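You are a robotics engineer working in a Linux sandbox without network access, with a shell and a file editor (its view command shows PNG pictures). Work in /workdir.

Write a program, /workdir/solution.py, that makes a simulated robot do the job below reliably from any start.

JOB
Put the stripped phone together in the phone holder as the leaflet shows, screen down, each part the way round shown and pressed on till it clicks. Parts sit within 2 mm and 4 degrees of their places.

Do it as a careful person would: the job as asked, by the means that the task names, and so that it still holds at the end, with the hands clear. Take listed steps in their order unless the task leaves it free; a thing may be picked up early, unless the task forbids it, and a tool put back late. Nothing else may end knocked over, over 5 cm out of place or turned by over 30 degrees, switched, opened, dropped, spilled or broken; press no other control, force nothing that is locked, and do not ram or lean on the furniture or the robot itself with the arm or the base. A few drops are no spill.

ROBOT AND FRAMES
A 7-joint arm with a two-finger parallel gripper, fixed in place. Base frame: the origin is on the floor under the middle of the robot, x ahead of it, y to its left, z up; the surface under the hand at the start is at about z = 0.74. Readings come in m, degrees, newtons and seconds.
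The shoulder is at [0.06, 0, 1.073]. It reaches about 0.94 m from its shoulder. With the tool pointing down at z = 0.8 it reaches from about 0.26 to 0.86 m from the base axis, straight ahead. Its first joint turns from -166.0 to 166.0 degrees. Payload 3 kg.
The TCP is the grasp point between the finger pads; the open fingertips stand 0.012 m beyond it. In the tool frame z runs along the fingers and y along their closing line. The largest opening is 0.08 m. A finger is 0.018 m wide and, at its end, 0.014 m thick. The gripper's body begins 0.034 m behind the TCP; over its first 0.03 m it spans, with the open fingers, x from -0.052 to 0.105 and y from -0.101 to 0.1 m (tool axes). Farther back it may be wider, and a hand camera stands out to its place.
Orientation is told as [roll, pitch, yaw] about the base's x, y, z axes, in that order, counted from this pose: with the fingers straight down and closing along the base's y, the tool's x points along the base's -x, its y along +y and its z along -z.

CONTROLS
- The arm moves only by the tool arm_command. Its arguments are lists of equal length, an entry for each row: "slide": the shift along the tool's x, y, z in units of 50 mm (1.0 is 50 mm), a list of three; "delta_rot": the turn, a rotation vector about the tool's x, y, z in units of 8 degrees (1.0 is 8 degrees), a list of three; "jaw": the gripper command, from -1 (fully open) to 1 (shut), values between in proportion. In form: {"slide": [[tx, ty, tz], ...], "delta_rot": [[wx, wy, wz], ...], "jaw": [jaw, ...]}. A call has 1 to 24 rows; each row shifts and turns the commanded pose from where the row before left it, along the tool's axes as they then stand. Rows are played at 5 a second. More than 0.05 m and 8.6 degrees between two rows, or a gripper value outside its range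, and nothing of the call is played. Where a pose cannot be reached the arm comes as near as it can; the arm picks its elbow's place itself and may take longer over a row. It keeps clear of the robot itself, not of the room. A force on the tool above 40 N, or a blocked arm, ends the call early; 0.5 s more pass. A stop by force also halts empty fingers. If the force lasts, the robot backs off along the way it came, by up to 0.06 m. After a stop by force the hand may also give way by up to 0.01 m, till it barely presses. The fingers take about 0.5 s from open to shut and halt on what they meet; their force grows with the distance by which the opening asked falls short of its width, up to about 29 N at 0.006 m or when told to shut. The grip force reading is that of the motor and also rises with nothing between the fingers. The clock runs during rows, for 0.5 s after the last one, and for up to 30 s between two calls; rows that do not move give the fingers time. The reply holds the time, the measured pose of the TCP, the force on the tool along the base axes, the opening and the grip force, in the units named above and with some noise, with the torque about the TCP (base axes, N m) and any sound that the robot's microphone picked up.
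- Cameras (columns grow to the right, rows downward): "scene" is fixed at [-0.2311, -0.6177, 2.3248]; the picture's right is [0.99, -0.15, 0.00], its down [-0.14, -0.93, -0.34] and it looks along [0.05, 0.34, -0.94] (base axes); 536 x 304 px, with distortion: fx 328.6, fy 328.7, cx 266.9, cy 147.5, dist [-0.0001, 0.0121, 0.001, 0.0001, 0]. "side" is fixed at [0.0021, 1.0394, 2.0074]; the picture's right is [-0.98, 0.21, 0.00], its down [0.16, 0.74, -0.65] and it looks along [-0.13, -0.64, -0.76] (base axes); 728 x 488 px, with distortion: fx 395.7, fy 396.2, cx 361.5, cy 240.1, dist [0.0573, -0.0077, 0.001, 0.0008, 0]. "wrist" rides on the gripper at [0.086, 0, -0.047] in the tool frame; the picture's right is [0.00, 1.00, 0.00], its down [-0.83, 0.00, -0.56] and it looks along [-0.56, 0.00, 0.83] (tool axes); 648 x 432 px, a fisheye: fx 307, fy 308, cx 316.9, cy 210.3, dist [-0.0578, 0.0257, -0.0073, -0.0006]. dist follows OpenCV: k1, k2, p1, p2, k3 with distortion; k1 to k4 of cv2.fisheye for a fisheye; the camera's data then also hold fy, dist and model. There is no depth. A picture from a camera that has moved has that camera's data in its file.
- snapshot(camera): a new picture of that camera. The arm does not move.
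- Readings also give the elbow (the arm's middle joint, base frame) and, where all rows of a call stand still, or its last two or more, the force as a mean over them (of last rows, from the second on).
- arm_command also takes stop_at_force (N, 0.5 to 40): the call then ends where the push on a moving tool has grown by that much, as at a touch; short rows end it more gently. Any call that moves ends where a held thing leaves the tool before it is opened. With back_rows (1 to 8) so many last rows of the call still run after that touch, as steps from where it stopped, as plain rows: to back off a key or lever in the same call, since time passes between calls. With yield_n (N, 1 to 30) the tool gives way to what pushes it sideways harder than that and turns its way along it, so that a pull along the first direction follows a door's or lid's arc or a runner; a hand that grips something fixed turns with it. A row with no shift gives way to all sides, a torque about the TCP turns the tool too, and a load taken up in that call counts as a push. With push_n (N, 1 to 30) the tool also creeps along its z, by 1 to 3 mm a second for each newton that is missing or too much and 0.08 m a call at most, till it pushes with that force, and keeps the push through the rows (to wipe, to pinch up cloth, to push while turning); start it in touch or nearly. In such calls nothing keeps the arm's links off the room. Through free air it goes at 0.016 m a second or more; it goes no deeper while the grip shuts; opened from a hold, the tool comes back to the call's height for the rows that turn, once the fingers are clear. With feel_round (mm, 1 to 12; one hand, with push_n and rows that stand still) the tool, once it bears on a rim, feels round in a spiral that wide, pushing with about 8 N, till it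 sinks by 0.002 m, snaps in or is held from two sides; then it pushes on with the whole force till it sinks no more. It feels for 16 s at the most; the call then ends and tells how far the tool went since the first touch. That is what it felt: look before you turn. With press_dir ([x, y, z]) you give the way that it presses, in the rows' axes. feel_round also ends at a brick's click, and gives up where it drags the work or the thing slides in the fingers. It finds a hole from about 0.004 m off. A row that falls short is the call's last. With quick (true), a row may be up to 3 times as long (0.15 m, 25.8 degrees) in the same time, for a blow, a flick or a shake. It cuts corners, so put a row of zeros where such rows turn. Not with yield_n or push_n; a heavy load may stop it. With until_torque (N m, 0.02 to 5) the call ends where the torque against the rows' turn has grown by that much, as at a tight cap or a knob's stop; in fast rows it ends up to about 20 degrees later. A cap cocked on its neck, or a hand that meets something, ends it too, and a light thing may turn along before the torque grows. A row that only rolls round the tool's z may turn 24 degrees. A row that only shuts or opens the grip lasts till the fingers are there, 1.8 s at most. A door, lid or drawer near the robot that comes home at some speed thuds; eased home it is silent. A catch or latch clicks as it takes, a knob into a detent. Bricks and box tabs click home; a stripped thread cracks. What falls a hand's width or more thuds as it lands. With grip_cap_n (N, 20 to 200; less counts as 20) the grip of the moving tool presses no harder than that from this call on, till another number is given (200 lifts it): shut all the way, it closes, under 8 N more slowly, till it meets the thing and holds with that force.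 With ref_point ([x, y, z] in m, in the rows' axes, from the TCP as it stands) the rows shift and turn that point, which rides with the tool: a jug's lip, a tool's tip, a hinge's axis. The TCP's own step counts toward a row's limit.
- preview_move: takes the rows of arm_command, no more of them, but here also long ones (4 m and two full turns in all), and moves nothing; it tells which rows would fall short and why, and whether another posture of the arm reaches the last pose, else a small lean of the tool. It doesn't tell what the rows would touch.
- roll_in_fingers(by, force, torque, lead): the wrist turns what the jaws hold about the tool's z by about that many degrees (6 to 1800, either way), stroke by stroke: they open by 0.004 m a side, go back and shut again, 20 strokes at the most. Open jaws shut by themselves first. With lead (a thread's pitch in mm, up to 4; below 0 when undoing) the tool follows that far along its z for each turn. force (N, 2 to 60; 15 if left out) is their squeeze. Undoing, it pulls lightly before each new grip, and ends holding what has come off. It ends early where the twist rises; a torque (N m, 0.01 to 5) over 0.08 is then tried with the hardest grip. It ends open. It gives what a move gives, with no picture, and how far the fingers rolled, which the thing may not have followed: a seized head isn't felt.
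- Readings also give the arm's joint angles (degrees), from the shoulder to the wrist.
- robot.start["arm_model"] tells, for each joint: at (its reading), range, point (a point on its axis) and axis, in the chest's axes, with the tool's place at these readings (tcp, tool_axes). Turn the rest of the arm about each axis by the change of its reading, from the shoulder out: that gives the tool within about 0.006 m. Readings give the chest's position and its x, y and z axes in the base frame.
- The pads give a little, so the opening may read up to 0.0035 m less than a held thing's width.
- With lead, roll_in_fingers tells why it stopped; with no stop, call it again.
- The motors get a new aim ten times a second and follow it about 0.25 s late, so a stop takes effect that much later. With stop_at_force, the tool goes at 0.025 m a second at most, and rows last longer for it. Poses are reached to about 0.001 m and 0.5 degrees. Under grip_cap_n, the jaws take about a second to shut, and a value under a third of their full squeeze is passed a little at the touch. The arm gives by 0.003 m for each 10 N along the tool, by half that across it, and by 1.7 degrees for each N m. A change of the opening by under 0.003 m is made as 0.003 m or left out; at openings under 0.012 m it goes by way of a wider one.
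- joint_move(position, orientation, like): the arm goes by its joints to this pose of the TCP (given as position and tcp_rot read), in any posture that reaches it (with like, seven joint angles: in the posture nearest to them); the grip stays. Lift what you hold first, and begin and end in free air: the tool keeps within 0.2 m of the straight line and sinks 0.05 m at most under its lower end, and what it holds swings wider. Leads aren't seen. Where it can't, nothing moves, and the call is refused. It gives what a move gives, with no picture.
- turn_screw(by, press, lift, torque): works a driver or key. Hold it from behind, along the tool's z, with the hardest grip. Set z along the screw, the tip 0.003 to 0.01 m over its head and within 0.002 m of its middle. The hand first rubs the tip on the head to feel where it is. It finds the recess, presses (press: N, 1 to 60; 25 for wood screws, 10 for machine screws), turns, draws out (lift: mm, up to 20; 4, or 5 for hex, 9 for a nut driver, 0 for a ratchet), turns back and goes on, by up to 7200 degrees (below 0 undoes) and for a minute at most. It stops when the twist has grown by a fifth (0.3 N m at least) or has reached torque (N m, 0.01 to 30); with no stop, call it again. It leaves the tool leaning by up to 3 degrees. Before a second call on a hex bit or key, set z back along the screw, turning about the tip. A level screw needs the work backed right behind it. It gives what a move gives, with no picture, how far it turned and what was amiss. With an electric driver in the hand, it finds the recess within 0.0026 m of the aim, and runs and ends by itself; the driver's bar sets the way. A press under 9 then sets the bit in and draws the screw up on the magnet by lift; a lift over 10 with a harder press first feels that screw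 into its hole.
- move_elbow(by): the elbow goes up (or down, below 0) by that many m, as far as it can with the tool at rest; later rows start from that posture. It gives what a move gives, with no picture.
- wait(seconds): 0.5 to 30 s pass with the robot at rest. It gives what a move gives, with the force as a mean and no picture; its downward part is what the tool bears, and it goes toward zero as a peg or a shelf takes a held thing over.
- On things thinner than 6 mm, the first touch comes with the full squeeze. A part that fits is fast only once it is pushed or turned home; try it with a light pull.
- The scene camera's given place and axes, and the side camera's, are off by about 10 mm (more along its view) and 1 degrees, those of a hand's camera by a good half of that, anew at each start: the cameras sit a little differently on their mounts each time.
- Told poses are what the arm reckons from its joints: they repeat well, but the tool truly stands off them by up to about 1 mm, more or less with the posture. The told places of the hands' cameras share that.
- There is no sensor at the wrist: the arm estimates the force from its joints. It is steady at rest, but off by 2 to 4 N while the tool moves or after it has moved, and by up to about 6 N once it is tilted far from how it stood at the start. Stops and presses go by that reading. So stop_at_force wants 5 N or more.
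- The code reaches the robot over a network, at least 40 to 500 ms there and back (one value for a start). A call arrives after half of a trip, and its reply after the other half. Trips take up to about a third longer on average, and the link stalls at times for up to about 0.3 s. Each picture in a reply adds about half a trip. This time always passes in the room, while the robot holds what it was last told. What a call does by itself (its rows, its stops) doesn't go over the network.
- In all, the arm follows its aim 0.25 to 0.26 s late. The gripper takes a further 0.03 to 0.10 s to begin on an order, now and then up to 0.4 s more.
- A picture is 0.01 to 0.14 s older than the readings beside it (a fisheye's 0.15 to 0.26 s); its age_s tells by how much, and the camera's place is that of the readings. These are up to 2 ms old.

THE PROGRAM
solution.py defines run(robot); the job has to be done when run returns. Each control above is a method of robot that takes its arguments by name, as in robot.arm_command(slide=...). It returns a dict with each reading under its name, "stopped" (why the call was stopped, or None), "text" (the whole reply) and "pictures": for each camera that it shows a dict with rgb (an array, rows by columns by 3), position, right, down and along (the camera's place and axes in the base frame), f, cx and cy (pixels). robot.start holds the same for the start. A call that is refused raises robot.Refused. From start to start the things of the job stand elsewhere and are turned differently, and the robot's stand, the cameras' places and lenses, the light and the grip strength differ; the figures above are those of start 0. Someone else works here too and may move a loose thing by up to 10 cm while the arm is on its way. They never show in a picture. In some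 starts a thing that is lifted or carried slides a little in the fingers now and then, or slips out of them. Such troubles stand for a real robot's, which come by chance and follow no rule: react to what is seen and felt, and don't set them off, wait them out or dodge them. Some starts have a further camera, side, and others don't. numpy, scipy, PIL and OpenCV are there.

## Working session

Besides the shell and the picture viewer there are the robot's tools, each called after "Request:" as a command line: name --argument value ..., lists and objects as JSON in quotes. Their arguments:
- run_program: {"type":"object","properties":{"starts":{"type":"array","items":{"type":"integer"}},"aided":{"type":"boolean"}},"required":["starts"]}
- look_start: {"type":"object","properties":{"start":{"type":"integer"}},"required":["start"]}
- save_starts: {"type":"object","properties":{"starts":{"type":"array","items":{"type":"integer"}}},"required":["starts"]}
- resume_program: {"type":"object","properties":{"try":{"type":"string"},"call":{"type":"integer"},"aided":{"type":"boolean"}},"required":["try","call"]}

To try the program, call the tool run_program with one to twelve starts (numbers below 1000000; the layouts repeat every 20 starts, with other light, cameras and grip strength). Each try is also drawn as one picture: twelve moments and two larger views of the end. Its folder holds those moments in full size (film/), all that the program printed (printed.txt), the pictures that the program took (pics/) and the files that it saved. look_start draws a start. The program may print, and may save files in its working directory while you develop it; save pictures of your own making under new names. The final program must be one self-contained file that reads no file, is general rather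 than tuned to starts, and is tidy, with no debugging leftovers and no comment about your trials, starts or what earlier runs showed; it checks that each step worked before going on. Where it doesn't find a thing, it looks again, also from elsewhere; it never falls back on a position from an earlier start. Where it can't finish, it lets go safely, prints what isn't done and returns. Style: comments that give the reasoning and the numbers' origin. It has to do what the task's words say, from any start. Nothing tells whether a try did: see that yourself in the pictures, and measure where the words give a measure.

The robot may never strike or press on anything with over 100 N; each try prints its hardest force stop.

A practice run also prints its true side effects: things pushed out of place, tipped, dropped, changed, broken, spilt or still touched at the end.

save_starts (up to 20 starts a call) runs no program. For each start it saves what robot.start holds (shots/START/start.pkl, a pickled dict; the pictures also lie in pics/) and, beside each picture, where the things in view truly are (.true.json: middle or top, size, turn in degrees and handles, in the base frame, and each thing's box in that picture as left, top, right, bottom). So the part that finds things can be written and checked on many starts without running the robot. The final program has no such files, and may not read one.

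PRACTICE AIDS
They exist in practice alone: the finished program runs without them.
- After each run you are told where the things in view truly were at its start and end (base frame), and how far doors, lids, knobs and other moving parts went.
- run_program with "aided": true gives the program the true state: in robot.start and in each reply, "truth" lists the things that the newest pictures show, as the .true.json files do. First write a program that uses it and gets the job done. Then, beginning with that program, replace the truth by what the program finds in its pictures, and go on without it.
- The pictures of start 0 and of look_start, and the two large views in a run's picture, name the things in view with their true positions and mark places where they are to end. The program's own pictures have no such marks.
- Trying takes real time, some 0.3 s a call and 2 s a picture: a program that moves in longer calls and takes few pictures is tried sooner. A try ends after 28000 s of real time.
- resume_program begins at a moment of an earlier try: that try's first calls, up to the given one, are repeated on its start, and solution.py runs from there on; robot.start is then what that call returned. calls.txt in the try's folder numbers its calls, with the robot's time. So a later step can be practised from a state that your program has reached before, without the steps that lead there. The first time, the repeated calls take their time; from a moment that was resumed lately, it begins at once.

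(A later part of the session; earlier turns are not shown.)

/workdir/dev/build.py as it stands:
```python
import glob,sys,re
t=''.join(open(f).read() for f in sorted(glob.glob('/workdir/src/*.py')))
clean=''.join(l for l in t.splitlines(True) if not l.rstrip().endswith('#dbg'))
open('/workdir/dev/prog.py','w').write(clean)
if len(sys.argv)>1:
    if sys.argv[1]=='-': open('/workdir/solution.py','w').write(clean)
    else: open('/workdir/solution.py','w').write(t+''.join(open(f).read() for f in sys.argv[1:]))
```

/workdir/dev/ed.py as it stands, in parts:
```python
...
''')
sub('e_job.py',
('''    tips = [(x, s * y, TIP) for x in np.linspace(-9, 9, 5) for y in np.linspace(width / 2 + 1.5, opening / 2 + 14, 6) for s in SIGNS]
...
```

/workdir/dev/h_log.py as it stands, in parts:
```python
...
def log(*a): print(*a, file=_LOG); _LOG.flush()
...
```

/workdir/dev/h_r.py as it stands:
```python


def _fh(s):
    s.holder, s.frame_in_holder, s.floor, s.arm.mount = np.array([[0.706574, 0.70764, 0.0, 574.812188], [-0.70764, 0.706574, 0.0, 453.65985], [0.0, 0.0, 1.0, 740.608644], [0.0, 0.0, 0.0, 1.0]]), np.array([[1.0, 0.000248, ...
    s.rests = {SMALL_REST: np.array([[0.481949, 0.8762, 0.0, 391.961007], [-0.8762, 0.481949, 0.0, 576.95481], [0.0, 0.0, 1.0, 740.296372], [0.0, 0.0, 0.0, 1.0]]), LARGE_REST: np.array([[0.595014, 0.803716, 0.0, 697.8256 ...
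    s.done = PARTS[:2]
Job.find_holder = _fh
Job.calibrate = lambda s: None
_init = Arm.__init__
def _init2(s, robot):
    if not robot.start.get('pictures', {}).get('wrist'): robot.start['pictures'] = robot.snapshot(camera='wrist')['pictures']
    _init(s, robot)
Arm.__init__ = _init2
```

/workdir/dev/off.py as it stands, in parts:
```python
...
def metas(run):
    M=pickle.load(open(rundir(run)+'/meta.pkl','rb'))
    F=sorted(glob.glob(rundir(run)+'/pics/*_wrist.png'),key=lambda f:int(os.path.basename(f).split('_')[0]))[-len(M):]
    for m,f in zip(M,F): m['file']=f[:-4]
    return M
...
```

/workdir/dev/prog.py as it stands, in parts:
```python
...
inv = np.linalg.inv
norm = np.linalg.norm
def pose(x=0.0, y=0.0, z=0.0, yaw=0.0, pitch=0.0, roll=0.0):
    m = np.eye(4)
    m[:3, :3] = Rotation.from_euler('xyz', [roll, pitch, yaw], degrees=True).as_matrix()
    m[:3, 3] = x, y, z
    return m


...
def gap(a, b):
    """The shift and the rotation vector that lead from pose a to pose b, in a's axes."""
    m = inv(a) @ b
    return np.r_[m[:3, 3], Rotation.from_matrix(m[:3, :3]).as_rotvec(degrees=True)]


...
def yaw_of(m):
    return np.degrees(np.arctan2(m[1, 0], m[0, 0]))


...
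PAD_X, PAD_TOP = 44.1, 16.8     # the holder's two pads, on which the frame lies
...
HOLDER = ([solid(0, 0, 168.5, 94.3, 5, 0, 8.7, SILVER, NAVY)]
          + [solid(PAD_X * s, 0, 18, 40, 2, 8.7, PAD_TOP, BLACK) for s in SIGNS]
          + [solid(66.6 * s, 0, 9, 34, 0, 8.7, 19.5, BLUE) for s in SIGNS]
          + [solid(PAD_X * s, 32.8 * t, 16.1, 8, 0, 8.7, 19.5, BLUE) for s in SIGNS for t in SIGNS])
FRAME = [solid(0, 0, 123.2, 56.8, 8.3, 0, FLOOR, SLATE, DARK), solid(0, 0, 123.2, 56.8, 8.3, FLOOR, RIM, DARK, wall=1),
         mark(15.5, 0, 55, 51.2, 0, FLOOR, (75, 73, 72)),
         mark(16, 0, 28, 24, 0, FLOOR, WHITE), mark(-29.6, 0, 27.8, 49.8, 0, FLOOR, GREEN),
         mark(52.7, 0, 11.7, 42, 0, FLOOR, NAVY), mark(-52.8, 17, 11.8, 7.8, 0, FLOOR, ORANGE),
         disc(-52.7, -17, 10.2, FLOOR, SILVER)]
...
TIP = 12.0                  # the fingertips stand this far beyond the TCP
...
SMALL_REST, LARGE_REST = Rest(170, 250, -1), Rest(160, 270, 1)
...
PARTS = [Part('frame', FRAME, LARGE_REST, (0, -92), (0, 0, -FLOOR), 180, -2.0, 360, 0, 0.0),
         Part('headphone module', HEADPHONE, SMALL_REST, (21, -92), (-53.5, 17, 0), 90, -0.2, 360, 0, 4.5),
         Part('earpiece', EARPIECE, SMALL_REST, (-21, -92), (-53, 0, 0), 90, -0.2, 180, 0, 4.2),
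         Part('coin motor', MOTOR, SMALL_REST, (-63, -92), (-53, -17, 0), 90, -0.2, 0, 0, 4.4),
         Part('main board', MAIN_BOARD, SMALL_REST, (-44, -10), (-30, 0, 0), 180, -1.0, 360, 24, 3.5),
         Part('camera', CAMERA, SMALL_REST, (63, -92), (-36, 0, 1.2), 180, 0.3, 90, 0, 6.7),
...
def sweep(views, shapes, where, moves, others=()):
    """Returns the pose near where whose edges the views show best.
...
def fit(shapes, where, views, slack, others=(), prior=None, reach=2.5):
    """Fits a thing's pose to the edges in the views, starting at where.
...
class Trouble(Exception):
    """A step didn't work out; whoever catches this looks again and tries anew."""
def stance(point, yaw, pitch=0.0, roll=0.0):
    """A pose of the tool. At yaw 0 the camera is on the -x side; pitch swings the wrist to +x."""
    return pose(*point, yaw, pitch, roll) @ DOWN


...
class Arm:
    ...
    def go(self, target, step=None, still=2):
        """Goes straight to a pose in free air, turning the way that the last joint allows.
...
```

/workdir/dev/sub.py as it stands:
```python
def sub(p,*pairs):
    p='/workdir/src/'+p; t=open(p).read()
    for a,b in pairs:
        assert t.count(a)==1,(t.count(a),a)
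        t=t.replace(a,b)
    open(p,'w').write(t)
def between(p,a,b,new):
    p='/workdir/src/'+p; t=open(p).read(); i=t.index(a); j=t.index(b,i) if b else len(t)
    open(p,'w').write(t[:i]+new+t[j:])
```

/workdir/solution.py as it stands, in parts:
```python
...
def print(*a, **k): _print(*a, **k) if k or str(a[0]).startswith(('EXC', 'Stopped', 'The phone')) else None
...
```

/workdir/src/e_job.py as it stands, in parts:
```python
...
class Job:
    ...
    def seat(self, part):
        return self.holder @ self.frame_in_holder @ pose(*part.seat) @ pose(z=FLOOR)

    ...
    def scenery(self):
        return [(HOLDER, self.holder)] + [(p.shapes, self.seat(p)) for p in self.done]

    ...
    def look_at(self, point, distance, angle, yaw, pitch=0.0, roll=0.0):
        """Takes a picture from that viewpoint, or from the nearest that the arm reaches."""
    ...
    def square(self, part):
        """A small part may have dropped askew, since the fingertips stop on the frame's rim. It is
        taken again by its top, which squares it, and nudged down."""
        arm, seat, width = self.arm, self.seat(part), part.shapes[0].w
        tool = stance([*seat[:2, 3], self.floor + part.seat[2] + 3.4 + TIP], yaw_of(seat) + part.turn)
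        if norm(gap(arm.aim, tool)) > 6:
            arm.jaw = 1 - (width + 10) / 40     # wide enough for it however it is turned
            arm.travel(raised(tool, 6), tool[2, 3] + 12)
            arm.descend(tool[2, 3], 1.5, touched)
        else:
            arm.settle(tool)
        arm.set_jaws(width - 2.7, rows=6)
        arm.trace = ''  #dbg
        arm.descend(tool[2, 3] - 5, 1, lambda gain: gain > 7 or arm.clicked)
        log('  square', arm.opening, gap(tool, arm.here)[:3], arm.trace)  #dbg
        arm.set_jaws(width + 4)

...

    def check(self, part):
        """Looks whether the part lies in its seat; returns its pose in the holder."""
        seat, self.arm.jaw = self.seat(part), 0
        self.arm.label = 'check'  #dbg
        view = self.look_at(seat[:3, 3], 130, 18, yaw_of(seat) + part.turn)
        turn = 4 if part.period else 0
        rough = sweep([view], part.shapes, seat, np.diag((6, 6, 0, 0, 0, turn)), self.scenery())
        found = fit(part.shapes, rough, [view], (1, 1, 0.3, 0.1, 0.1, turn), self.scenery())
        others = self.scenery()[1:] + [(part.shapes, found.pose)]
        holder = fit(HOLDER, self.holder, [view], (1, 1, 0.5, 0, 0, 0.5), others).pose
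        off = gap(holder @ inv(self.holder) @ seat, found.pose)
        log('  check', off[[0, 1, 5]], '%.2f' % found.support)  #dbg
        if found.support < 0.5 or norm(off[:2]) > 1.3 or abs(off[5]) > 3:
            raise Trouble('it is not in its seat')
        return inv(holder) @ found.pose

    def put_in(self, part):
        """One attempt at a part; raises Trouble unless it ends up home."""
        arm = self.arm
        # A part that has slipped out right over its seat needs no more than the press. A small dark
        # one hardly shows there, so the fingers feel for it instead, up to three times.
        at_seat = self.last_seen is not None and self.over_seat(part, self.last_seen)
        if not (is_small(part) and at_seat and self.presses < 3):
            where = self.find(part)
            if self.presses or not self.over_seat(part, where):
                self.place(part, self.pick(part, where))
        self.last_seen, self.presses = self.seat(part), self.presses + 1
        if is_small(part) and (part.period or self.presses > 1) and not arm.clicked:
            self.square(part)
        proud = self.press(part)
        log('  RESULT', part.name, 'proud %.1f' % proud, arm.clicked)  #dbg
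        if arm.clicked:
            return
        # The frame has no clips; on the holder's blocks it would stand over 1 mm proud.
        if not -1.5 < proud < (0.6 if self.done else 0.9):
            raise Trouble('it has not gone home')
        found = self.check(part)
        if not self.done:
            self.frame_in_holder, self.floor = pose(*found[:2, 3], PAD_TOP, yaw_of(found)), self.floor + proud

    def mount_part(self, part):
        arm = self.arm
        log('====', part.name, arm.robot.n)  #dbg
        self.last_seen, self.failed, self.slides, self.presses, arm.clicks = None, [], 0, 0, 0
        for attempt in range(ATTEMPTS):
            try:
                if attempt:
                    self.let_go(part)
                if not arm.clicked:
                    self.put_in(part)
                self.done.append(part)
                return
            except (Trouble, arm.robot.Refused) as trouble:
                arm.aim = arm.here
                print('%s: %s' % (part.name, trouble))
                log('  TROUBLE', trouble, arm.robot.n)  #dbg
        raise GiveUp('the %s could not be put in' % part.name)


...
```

```bash
cd /workdir/dev && python - <<'EOF'
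from sub import sub, between
between('e_job.py', "    def check(self, part):", "    def put_in(self, part):", '''    def check_frame(self, proud):
        """The frame has no clips, so touch and sight have to tell whether it is home. Where it is
        found to lie in the holder's play is where all the other parts then go."""
        if not -1.5 < proud < 0.9:          # on the holder's blocks it would stand over 1 mm proud
            raise Trouble('it has not gone home')
        seat, self.arm.jaw = self.seat(PARTS[0]), 0
        self.arm.label = 'check'  #dbg
        view = self.look_at(seat[:3, 3], 130, 18, yaw_of(seat) + PARTS[0].turn)
        rough = sweep([view], FRAME, seat, np.diag((6, 6, 0, 0, 0, 4)), self.scenery())
        found = fit(FRAME, rough, [view], (1, 1, 0.3, 0.1, 0.1, 4), self.scenery())
        holder = fit(HOLDER, self.holder, [view], (1, 1, 0.5, 0, 0, 0.5), [(FRAME, found.pose)]).pose
        lies = inv(holder) @ found.pose
        off = gap(self.frame_in_holder, lies)
        log('  check', off[[0, 1, 5]], '%.2f' % found.support)  #dbg
        if found.support < 0.5 or norm(off[:2]) > 1.3 or abs(off[5]) > 3:
            raise Trouble('it is not in its seat')
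        self.frame_in_holder, self.floor = pose(*lies[:2, 3], PAD_TOP, yaw_of(lies)), self.floor + proud

''')
between('e_job.py', "        if arm.clicked:\n            return\n        # The frame has no clips", "    def mount_part", '''        if not self.done:
            self.check_frame(proud)
        elif not arm.clicked:
            raise Trouble('it has not clicked')

''')
sub('e_job.py',
("""        tool = stance([*seat[:2, 3], self.floor + part.seat[2] + 3.4 + TIP], yaw_of(seat) + part.turn)
""","""        # That only centres it one way. The square camera stands tall enough for a second try the other way.
        turn = part.turn - 90 * (part.period == 90 and self.presses == 2)
        tool = stance([*seat[:2, 3], self.floor + part.seat[2] + 3.4 + TIP], yaw_of(seat) + turn)
"""))
EOF
cat > mk_resume.py <<'EOF'
# mk_resume.py TRY CALL_OF_META NDONE : harness that restores the state, presses=1, and stops after that part
from off import *
M=metas(sys.argv[1]); st=[m for m in M if m['n']==int(sys.argv[2])][0]; ex=st['extra']; k=int(sys.argv[3])
L=lambda m:'np.array(%s)'%np.round(m,6).tolist()
open('/workdir/dev/h_r.py','w').write('''

def _fh(s):
    s.holder, s.frame_in_holder, s.floor, s.arm.mount = %s, %s, %r, %s
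    s.rests = {SMALL_REST: %s, LARGE_REST: %s}
    s.done = PARTS[:%d]
    s.mount_part(PARTS[len(s.done)])
    s.look_at(s.seat(s.done[-1])[:3, 3], 130, 18, yaw_of(s.holder) + 180)
    raise RuntimeError('enough')
Job.survey = _fh
_put = Job.put_in
def _put2(s, part):
    if s.last_seen is None: s.last_seen, s.presses = s.seat(part), 1
    return _put(s, part)
Job.put_in = _put2
_init = Arm.__init__
def _init2(s, robot):
    if not robot.start.get('pictures', {}).get('wrist'): robot.start['pictures'] = robot.snapshot(camera='wrist')['pictures']
    _init(s, robot)
Arm.__init__ = _init2
'''%(L(ex['holder']),L(ex['frame']),float(ex['floor']),L(st['mount']),L(ex['rests'][-1]),L(ex['rests'][1]),k))
EOF
python mk_resume.py 044_start371 313 5 && cd .. && python dev/build.py dev/h_log.py dev/h_r.py && sed -n 306,314p runs/044_start371/calls.txt
```

```text
306 483.5 s arm_command
307 485.1 s arm_command
308 486.7 s arm_command
309 488.3 s arm_command
310 490.2 s arm_command
311 491.6 s arm_command
312 493.0 s arm_command
313 493.1 s snapshot
314 494.5 s arm_command
```

Request:
resume_program --try "044_start371" --call 313 --aided true

```text
start 371: the program ran to its end; ended at 531 s after 23 calls; force stops 0; side effects: none; picture: runs/045_start371/film.png
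truly, at the start (base frame, m): phone frame middle [0.456, 0.183, 0.754], turned -44.0 degrees; headphone module middle [0.193, 0.441, 0.753], turned -32.0 degrees; phone main board middle [0.181, 0.546, 0.753], turned -32.0 degrees; square camera middle [0.229, 0.419, 0.754], turned -32.0 degrees; narrow charging board middle [0.253, 0.501, 0.753], turned -32.0 degrees; inner cover middle [0.233, 0.621, 0.753], turned -32.0 degrees; long loudspeaker middle [0.302, 0.579, 0.754], turned -32.0 degrees; flat battery middle [0.52, 0.249, 0.754], turned -44.0 degrees; phone back shell middle [0.584, 0.316, 0.755], turned -44.0 degrees; large parts rest middle [0.52, 0.249, 0.749], turned -44.0 degrees; worn thumb stick middle [0.702, 0.144, 0.753], turned -45.0 degrees; worn thumb stick middle [0.748, 0.098, 0.753], turned -45.0 degrees
truly, at the end (base frame, m): phone frame middle [0.363, 0.384, 0.76], turned -45.0 degrees; coin motor middle [0.313, 0.41, 0.763], turned -45.0 degrees; grilled earpiece middle [0.325, 0.422, 0.763], turned -45.0 degrees; headphone module middle [0.337, 0.434, 0.763], turned -45.0 degrees; phone main board middle [0.342, 0.406, 0.762], turned -44.0 degrees; square camera middle [0.337, 0.41, 0.765], turned -44.0 degrees; narrow charging board middle [0.253, 0.501, 0.753], turned -32.0 degrees; inner cover middle [0.233, 0.621, 0.753], turned -32.0 degrees; long loudspeaker middle [0.302, 0.579, 0.754], turned -32.0 degrees; flat battery middle [0.52, 0.249, 0.754], turned -44.0 degrees; phone back shell middle [0.584, 0.316, 0.755], turned -44.0 degrees; small parts rest middle [0.224, 0.53, 0.748], turned -32.0 degrees; small plug middle [0.083, 0.628, 0.744], turned -45.0 degrees; large parts rest middle [0.52, 0.249, 0.749], turned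 -44.0 degrees; phone leaflet middle [0.601, 0.545, 0.873], turned -44.0 degrees; blue phone middle [0.153, 0.761, 0.769], turned -45.0 degrees
EXC RuntimeError: enough
```

```bash
cd /workdir && cut -c1-200 runs/045_start371/log.txt | head -20; grep -h -E "^====|  down |  square |heard|RESULT" runs/04[124]*/log.txt | awk '/^====/{p=$2} p=="camera"' | grep -v "^====" | cut -c1-130 | sed -E 's/ +#[0-9]+ arm_command: heard: snap/ */' | grep -E "down|square" | head -50
```

```text
==== camera 0
  square 9.799999999999999 [ 0.1 -0.1  0.5] 4.8:2 4.7:5 4.5:7 
      #16 arm_command: heard: snap
  press 1.7:-0 0.6:-0* 0.1:2 0.2:5 0.2:8
  RESULT camera proud 0.2 True
      truth square camera [337, 410, 765] (-44.0, 0)
Traceback (most recent call last):
  File "solution.py", line 1369, in run
    try: _run(robot)
         ~~~~^^^^^^^
  File "solution.py", line 1317, in run
    job.survey()
    ~~~~~~~~~~^^
  File "solution.py", line 1380, in _fh
    raise RuntimeError('enough')
RuntimeError: enough

calls 23 time 303
  down [-0.03 -0.48 -1.72 -0.1  -0.    0.13] 10.1:-0 9.4:0 8.2:1 7.8:2 7.7:5 
  square 9.700000000000001 [-0.39 -0.34  1.  ] 4.2:0 4.1:3 4.1:5 4.0:7 
  down [-0.2   0.06 -1.07  0.3   0.2  -0.28] 11.4:-0 9.2:0 8.3:-0 7.2:0 7.1:2 7.1:5 
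  square 9.9 [ 0.1  -0.23  1.2 ] 4.6:2 3.9:3 3.9:5 3.8:7 3.8:9 
  down [ 0.06  0.43 -1.45 -0.    0.1   0.12] 11.3:-0 10.4:0 8.0:0 7.5:1 7.4:3 7.4:5 
  square 9.6 [0.14 0.36 1.  ] 4.0:0* 
  down [-0.02  0.05 -1.94  0.    0.2  -0.05] 11.3:-1 9.5:2 8.4:1 7.9:1 7.9:5 
  square 9.799999999999999 [-0.42 -0.16  1.1 ] 4.1:0 4.0:3 3.9:5 3.9:7 
  down [-0.4   0.21 -0.97  0.   -0.1   0.18] 10.5:-0 9.2:-1 8.6:0 7.4:1 7.1:3 7.0:4 
  square 9.700000000000001 [-0.72 -0.08  1.1 ] 3.9:3* 
  down [-0.28 -0.04 -2.23 -0.1  -0.    0.11] 11.1:0 9.1:0 8.4:1 8.3:3 8.2:5 
  square 9.9 [-0.3 -0.4  1. ] 4.2:1 4.2:2 4.1:4 4.1:6 4.0:9 
  down [ 0.4   0.26 -1.47 -0.    0.2   0.1 ] 11.3:0 10.3:0 8.4:1 7.6:1 7.5:3 7.5:6 
  square 9.9 [ 0.12 -0.03  0.8 ] 4.2:0* 
  down [-0.05 -0.21 -0.69  0.1   0.    0.13] 10.9:-0 9.7:0 9.1:0 6.9:1 6.8:4 6.7:6 
  square 9.6 [-0.22  0.    1.  ] 4.2:2 4.0:2* 
  down [ 0.22 -0.09 -0.63  0.1   0.1  -0.01] 11.3:0 9.5:-1 8.4:-1 7.4:-1 6.8:0 6.7:4 6.6:6 
  square 9.700000000000001 [-0.24 -0.24  1.2 ] 4.4:1 3.9:2 3.9:4 3.8:6 3.8:8 
  down [-0.26 -0.12 -0.92 -0.    0.3   0.09] 11.1:-1 9.8:-1 8.9:-0 7.4:-0 7.0:3 6.9:5 
  square 9.9 [-0.21 -0.05  1.2 ] 4.9:1 3.9:2 3.8:4 3.8:6 3.8:8 
  down [-0.92  0.14 -1.22  0.2   0.2  -0.08] 11.5:-0 10.7:-0 8.4:-0 7.4:0 7.3:2 7.2:5 
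  square 9.799999999999999 [-0.08  0.07  1.2 ] 4.7:2 3.8:2* 
  down [-0.01 -0.22 -0.73  0.    0.   -0.05] 10.7:0 9.6:1 8.7:2 6.8:3 6.7:5 
  square 9.9 [ 0.34 -0.15  1.3 ] 3.8:2 3.8:3 3.8:5 3.7:7 3.7:8 
  down [ 0.19  0.04 -1.26 -0.   -0.2  -0.31] 11.1:0 9.9:-0 8.9:-0 7.8:0 7.4:3 7.3:5 
  square 9.9 [-0.04  0.05  1.2 ] 4.5:2 3.8:3* 
  down [ 0.12 -0.21 -1.22 -0.    0.3   0.06] 10.7:0 9.7:1 7.6:1 7.3:3 7.2:6 
  square 9.9 [0.45 0.08 1.2 ] 4.0:0 4.0:3 3.9:5 3.9:7 3.8:9 
  down [-0.02 -0.45 -1.32  0.2  -0.2  -0.22] 11.2:-0 10.1:-0 8.0:1 7.4:1 7.3:3 7.3:5 
  square 9.700000000000001 [-0.17 -0.09  1.3 ] 3.9:0 3.8:2 3.8:5 3.7:7 
  down [ 0.29 -0.17 -1.19 -0.1   0.2  -0.02] 11.0:-0 10.1:0 7.8:0 7.3:2 7.2:4 7.2:6 
  square 9.9 [-0.11  0.33  1.  ] 4.8:2 4.0:3* 
  down [ 0.43 -0.28 -1.24 -0.2   0.   -0.31] 11.4:1 10.5:1 8.4:2 7.3:2 7.2:4 7.2:6 
  square 9.6 [-0.08 -0.21  1.1 ] 4.0:2 4.0:2 4.0:4 3.9:7 3.9:9 
  down [-0.19 -0.11 -1.55  0.1   0.3   0.28] 11.1:0 10.2:0 8.0:-0 7.6:2 7.6:3 7.5:5 
  square 9.700000000000001 [-0.1  0.1  0.9] 4.4:1 4.1:2* 
  down [ 0.14 -0.24 -1.99 -0.1  -0.    0.03] 10.6:-0 9.6:-0 8.2:-0 8.1:2 8.0:5 
  square 9.799999999999999 [-0.1  -0.03  1.3 ] 3.9:0 3.8:3 3.7:5 3.7:8 
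  down [ 0.35 -0.21 -1.84  0.    0.1  -0.01] 11.3:-1 9.1:-1 8.3:-1 7.9:1 7.8:5 
  square 9.799999999999999 [ 0.72 -0.28  1.  ] 4.0:1* 
  down [-0.14 -0.17 -1.05 -0.   -0.2  -0.16] 11.1:-1 10.0:-1 8.4:-3 7.4:-2 7.3:-0 7.2:2 7.2:4 7.1:8 
  square 9.9 [-0.16 -0.03  1.1 ] 4.9:2 3.9:1* 
  down [-0.13 -0.34 -1.61 -0.1   0.1  -0.34] 10.6:0 9.6:-0 7.8:0 7.7:3 7.6:4 
  square 9.799999999999999 [0.06 0.01 0.9 ] 4.8:1 4.2:4 4.2:5 4.2:6 4.1:8 
  down [-0.5  -0.37 -1.43  0.    0.    0.21] 11.0:0 9.9:-0 8.4:-1 7.6:-0 7.4:5 
  square 9.9 [0.15 0.43 0.6 ] 4.4:-0* 
  down [-0.04 -0.2  -1.96  0.1  -0.   -0.35] 11.2:0 9.1:0 8.3:0 8.0:2 8.0:6 
  square 9.6 [0.18 0.08 1.  ] 4.0:0* 
  down [ 0.01 -0.2  -1.07 -0.1  -0.1   0.19] 11.3:1 10.5:1 8.1:-1 7.3:1 7.2:4 7.1:6 
  square 9.6 [-0.07 -0.34  1.2 ] 4.7:1 4.0:2 3.9:4 3.9:6 3.8:8 
```

```bash
cd /workdir && grep -l "heard:.*pop" runs/0[34]*/log.txt | wc -l; grep -h "heard:" runs/04*/log.txt | sed -E 's/.*heard: //' | sort | uniq -c; python dev/build.py - && python -m pyflakes solution.py 2>&1 | head; awk '{ if (length($0)>124) print FILENAME": "FNR": "length($0) }' solution.py; wc -l solution.py; grep -n -i -E "dbg|log\(|trace|truth|start [0-9]|open\(" solution.py; sed -n '/    def square/,$p' solution.py
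```

```text
5
      2 pop
    351 snap
python3.13: No module named pyflakes
1289 solution.py
433:    for reach in np.geomspace(reach, 1.5, 2 + int(np.log(reach / 1.5) / 0.6)):
    def square(self, part):
        """A small part may have dropped askew, since the fingertips stop on the frame's rim. It is
        taken again by its top, which squares it, and nudged down."""
        arm, seat, width = self.arm, self.seat(part), part.shapes[0].w
        # That only centres it one way. The square camera stands tall enough for a second try the other way.
        turn = part.turn - 90 * (part.period == 90 and self.presses == 2)
        tool = stance([*seat[:2, 3], self.floor + part.seat[2] + 3.4 + TIP], yaw_of(seat) + turn)
        if norm(gap(arm.aim, tool)) > 6:
            arm.jaw = 1 - (width + 10) / 40     # wide enough for it however it is turned
            arm.travel(raised(tool, 6), tool[2, 3] + 12)
            arm.descend(tool[2, 3], 1.5, touched)
        else:
            arm.settle(tool)
        arm.set_jaws(width - 2.7, rows=6)
        arm.descend(tool[2, 3] - 5, 1, lambda gain: gain > 7 or arm.clicked)
        arm.set_jaws(width + 4)

    def press(self, part):
        """Presses the part with the fingertips; returns how far it stays proud of its home.

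        On its clips a part stands 1 to 2 mm proud, and the stiffest clips need 26 N. One that stands
        higher lies on something else and isn't forced. After the click 7 N seat it fully.
        """
        arm, seat, home = self.arm, self.seat(part), self.floor + part.pressed + TIP

        def enough(gain):
            on_clips = -1 < arm.here[2, 3] - home < 2.2
            return gain > (7 if arm.clicked or not self.done else 30 if on_clips else 14)

        arm.go(raised(arm.here, max(5, home + 7 - arm.here[2, 3])), step=4, still=0)
        arm.set_jaws(part.spread)
        arm.settle(stance([*seat[:2, 3], home + 3.5], yaw_of(seat) + part.turn), 0.7)
        arm.descend(home - 18, 1.3, enough)
        proud = arm.here[2, 3] - home
        arm.go(raised(arm.here, 20), step=5, still=0)
        return proud

    def check_frame(self, proud):
        """The frame has no clips, so touch and sight have to tell whether it is home. Where it is
        found to lie in the holder's play is where all the other parts then go."""
        if not -1.5 < proud < 0.9:          # on the holder's blocks it would stand over 1 mm proud
            raise Trouble('it has not gone home')
        seat, self.arm.jaw = self.seat(PARTS[0]), 0
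        view = self.look_at(seat[:3, 3], 130, 18, yaw_of(seat) + PARTS[0].turn)
        rough = sweep([view], FRAME, seat, np.diag((6, 6, 0, 0, 0, 4)), self.scenery())
        found = fit(FRAME, rough, [view], (1, 1, 0.3, 0.1, 0.1, 4), self.scenery())
        holder = fit(HOLDER, self.holder, [view], (1, 1, 0.5, 0, 0, 0.5), [(FRAME, found.pose)]).pose
        lies = inv(holder) @ found.pose
        off = gap(self.frame_in_holder, lies)
        if found.support < 0.5 or norm(off[:2]) > 1.3 or abs(off[5]) > 3:
            raise Trouble('it is not in its seat')
        self.frame_in_holder, self.floor = pose(*lies[:2, 3], PAD_TOP, yaw_of(lies)), self.floor + proud

    def put_in(self, part):
        """One attempt at a part; raises Trouble unless it ends up home."""
        arm = self.arm
        # A part that has slipped out right over its seat needs no more than the press. A small dark
        # one hardly shows there, so the fingers feel for it instead, up to three times.
        at_seat = self.last_seen is not None and self.over_seat(part, self.last_seen)
        if not (is_small(part) and at_seat and self.presses < 3):
            where = self.find(part)
            if self.presses or not self.over_seat(part, where):
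                self.place(part, self.pick(part, where))
        self.last_seen, self.presses = self.seat(part), self.presses + 1
        if is_small(part) and (part.period or self.presses > 1) and not arm.clicked:
            self.square(part)
        proud = self.press(part)
        if not self.done:
            self.check_frame(proud)
        elif not arm.clicked:
            raise Trouble('it has not clicked')

    def mount_part(self, part):
        arm = self.arm
        self.last_seen, self.failed, self.slides, self.presses, arm.clicks = None, [], 0, 0, 0
        for attempt in range(ATTEMPTS):
            try:
                if attempt:
                    self.let_go(part)
                if not arm.clicked:
                    self.put_in(part)
                self.done.append(part)
                return
            except (Trouble, arm.robot.Refused) as trouble:
                arm.aim = arm.here
                print('%s: %s' % (part.name, trouble))
        raise GiveUp('the %s could not be put in' % part.name)


def run(robot):
    job = Job(robot)
    try:
        job.survey()
        for part in PARTS:
            job.mount_part(part)
        print('The phone is put together.')
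    except (GiveUp, Trouble, robot.Refused) as reason:
        print('Stopped, since %s. Not put in: %s.' % (reason, ', '.join(p.name for p in PARTS[len(job.done):])))
        if job.floor is not None:
            with suppress(Trouble, robot.Refused):
                job.let_go(PARTS[len(job.done)])
    if job.floor is not None:
        with suppress(Trouble, robot.Refused):
            job.arm.go(raised(job.arm.aim, max(0, job.clear + 100 - job.arm.aim[2, 3])))
```

```bash
cd /workdir && for f in $(grep -l "heard:.*pop" runs/0[34]*/log.txt); do echo "== $f"; awk '/^====/{p=$0} /heard:.*pop/{print p}' $f | head -3; grep -B5 -A7 "heard:.*pop" $f | grep -v "inspect\|overview" | cut -c1-170 | head -16; done
```

```text
== runs/032_start135/log.txt
==== earpiece 164
  down [-0.05  0.08 -1.11  0.    0.    0.01] 8.2:-0 7.1:-0 6.0:-0 4.7:-1 4.4:1 4.3:4 4.1:6* 
      truth phone frame [327, 420, 760] (-45.0, 1)
      truth grilled earpiece [290, 457, 763] (-44.0, 0)
      truth headphone module [302, 470, 763] (-43.0, 1)
  watch [-0.01  0.   -0.17] [ 0.46  0.38 -0.01] 0.92 opening 6.9
      #210 arm_command: heard: pop
  square 6.8999999999999995 [-0.09  0.44  1.5 ] 4.1:2 3.9:3 3.6:5 3.5:8 
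      #229 arm_command: heard: snap
  press 2.9:0 0.5:-0* 0.3:1 0.2:4 0.1:7 0.1:9
  RESULT earpiece proud 0.1 True
==== coin motor 234
      truth phone frame [327, 420, 760] (-45.0, 0)
      truth grilled earpiece [290, 457, 763] (-45.0, 0)
== runs/034_start156/log.txt
==== earpiece 138
  down [ 0.41  0.2  -1.    0.1  -0.2  -0.17] 8.1:-1 6.9:-0 5.9:-1 4.8:1 4.4:2* 4.3:4 4.0:8 
      truth phone frame [433, 455, 760] (-45.0, 1)
      truth grilled earpiece [396, 493, 763] (-45.0, 2)
      truth headphone module [408, 505, 763] (-44.0, 1)
  watch [ 0.  0. -0.] [ 0.32 -0.02  0.01] 0.95 opening 6.8
      #171 arm_command: heard: pop
      #175 arm_command: heard: snap
  square 6.8999999999999995 [0.04 0.21 1.  ] 4.3:1 4.0:3* 
  press 3.2:-2 1.0:-0 0.5:1 0.3:2 0.2:4 0.1:9
  RESULT earpiece proud 0.1 True
==== coin motor 186
      truth phone frame [434, 455, 761] (-44.0, 2)
      truth grilled earpiece [396, 492, 763] (-44.0, 2)
== runs/035_start164/log.txt
==== earpiece 154
==== camera 318
  down [ 0.16  0.3  -0.37 -0.1   0.1  -0.09] 10.9:0 10.0:-1 8.1:-1 7.1:-0 6.7:-1* 6.4:3 6.4:5 
      truth phone frame [504, 384, 760] (-45.0, 1)
      truth grilled earpiece [467, 422, 763] (-45.0, 0)
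      truth headphone module [479, 434, 763] (-44.0, 1)
  watch [-0.06 -0.   -0.38] [-2.91  0.92  0.  ] 0.56 opening 6.7
      #181 arm_command: heard: pop
      #192 arm_command: heard: snap
  square 6.7 [0.  0.3 1.4] 3.6:-0* 
  press 2.7:1 1.7:0 0.2:3 0.1:4 0.0:6 -0.1:10
  RESULT earpiece proud -0.1 True
==== coin motor 203
      truth phone frame [504, 384, 760] (-45.0, 0)
      truth grilled earpiece [467, 422, 763] (-46.0, 0)
--
  holder at hover [-0.18 -0.16  0.02  0.    0.   -0.05] 0.89
      #343 arm_command: heard: snap
== runs/041_start317/log.txt
==== coin motor 187
      truth phone frame [469, 561, 760] (-45.0, 1)
      truth coin motor [420, 587, 763] (-45.0, 0)
      truth grilled earpiece [431, 599, 763] (-45.0, 1)
      truth headphone module [443, 611, 763] (-45.0, 1)
  watch [ 0.01 -0.   -0.09] [ 0.83  0.07 -0.  ] 0.84 opening 9.5
      #215 arm_command: heard: pop
      #222 arm_command: heard: snap
  press 2.3:1 1.3:2 1.0:4 0.2:4* 0.0:8
  RESULT coin motor proud 0.0 True
==== main board 224
      truth phone frame [469, 561, 760] (-45.0, 0)
  recognised ('[-276.1 -11.3 11.0 | -0.6 -0.4 -0.2]', '0.88') 1.79
== runs/044_start377/log.txt
==== coin motor 192
      truth phone frame [469, 561, 760] (-45.0, 1)
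      truth coin motor [419, 587, 763] (-42.0, 0)
      truth grilled earpiece [431, 599, 763] (-45.0, 1)
      truth headphone module [443, 611, 763] (-44.0, 1)
  watch [ 0.04 -0.03 -0.07] [ 0.67 -0.17  0.  ] 0.85 opening 9.6
      #219 arm_command: heard: pop
      #225 arm_command: heard: snap
  press 2.6:-0 1.6:-1 0.4:0* 0.4:2 0.3:6 0.2:7
  RESULT coin motor proud 0.2 True
==== main board 229
      truth phone frame [469, 561, 760] (-45.0, 0)
  recognised ('[-275.9 -12.7 10.6 | -0.6 -0.4 0.2]', '0.83') 1.77
```

```bash
cd /workdir && cp solution.py dev/solution_v5.py && rm -rf dev/src_v5 && cp -r src dev/src_v5 && python -c "
import ast,builtins
t=ast.parse(open('solution.py').read())
names={n.id for n in ast.walk(t) if isinstance(n,ast.Name) and isinstance(n.ctx,ast.Load)}|{n.attr for n in ast.walk(t) if isinstance(n,ast.Attribute)}
defs={n.name for n in ast.walk(t) if isinstance(n,(ast.FunctionDef,ast.ClassDef))}|{n.id for n in ast.walk(t) if isinstance(n,ast.Name) and isinstance(n.ctx,ast.Store)}
print('unused',defs-names)
args={a.arg for n in ast.walk(t) if isinstance(n,ast.arguments) for a in n.args+n.kwonlyargs+([n.kwarg] if n.kwarg else [])}
print('undefined',{n.id for n in ast.walk(t) if isinstance(n,ast.Name) and isinstance(n.ctx,ast.Load)}-defs-args-set(dir(builtins)))"
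```

```text
unused {'_', '__init__', 'run'}
undefined {'cv2', 'suppress', 'reason', 'Rotation', 'namedtuple', 'gaussian_filter1d', 'least_squares', 'np', 'trouble'}
```

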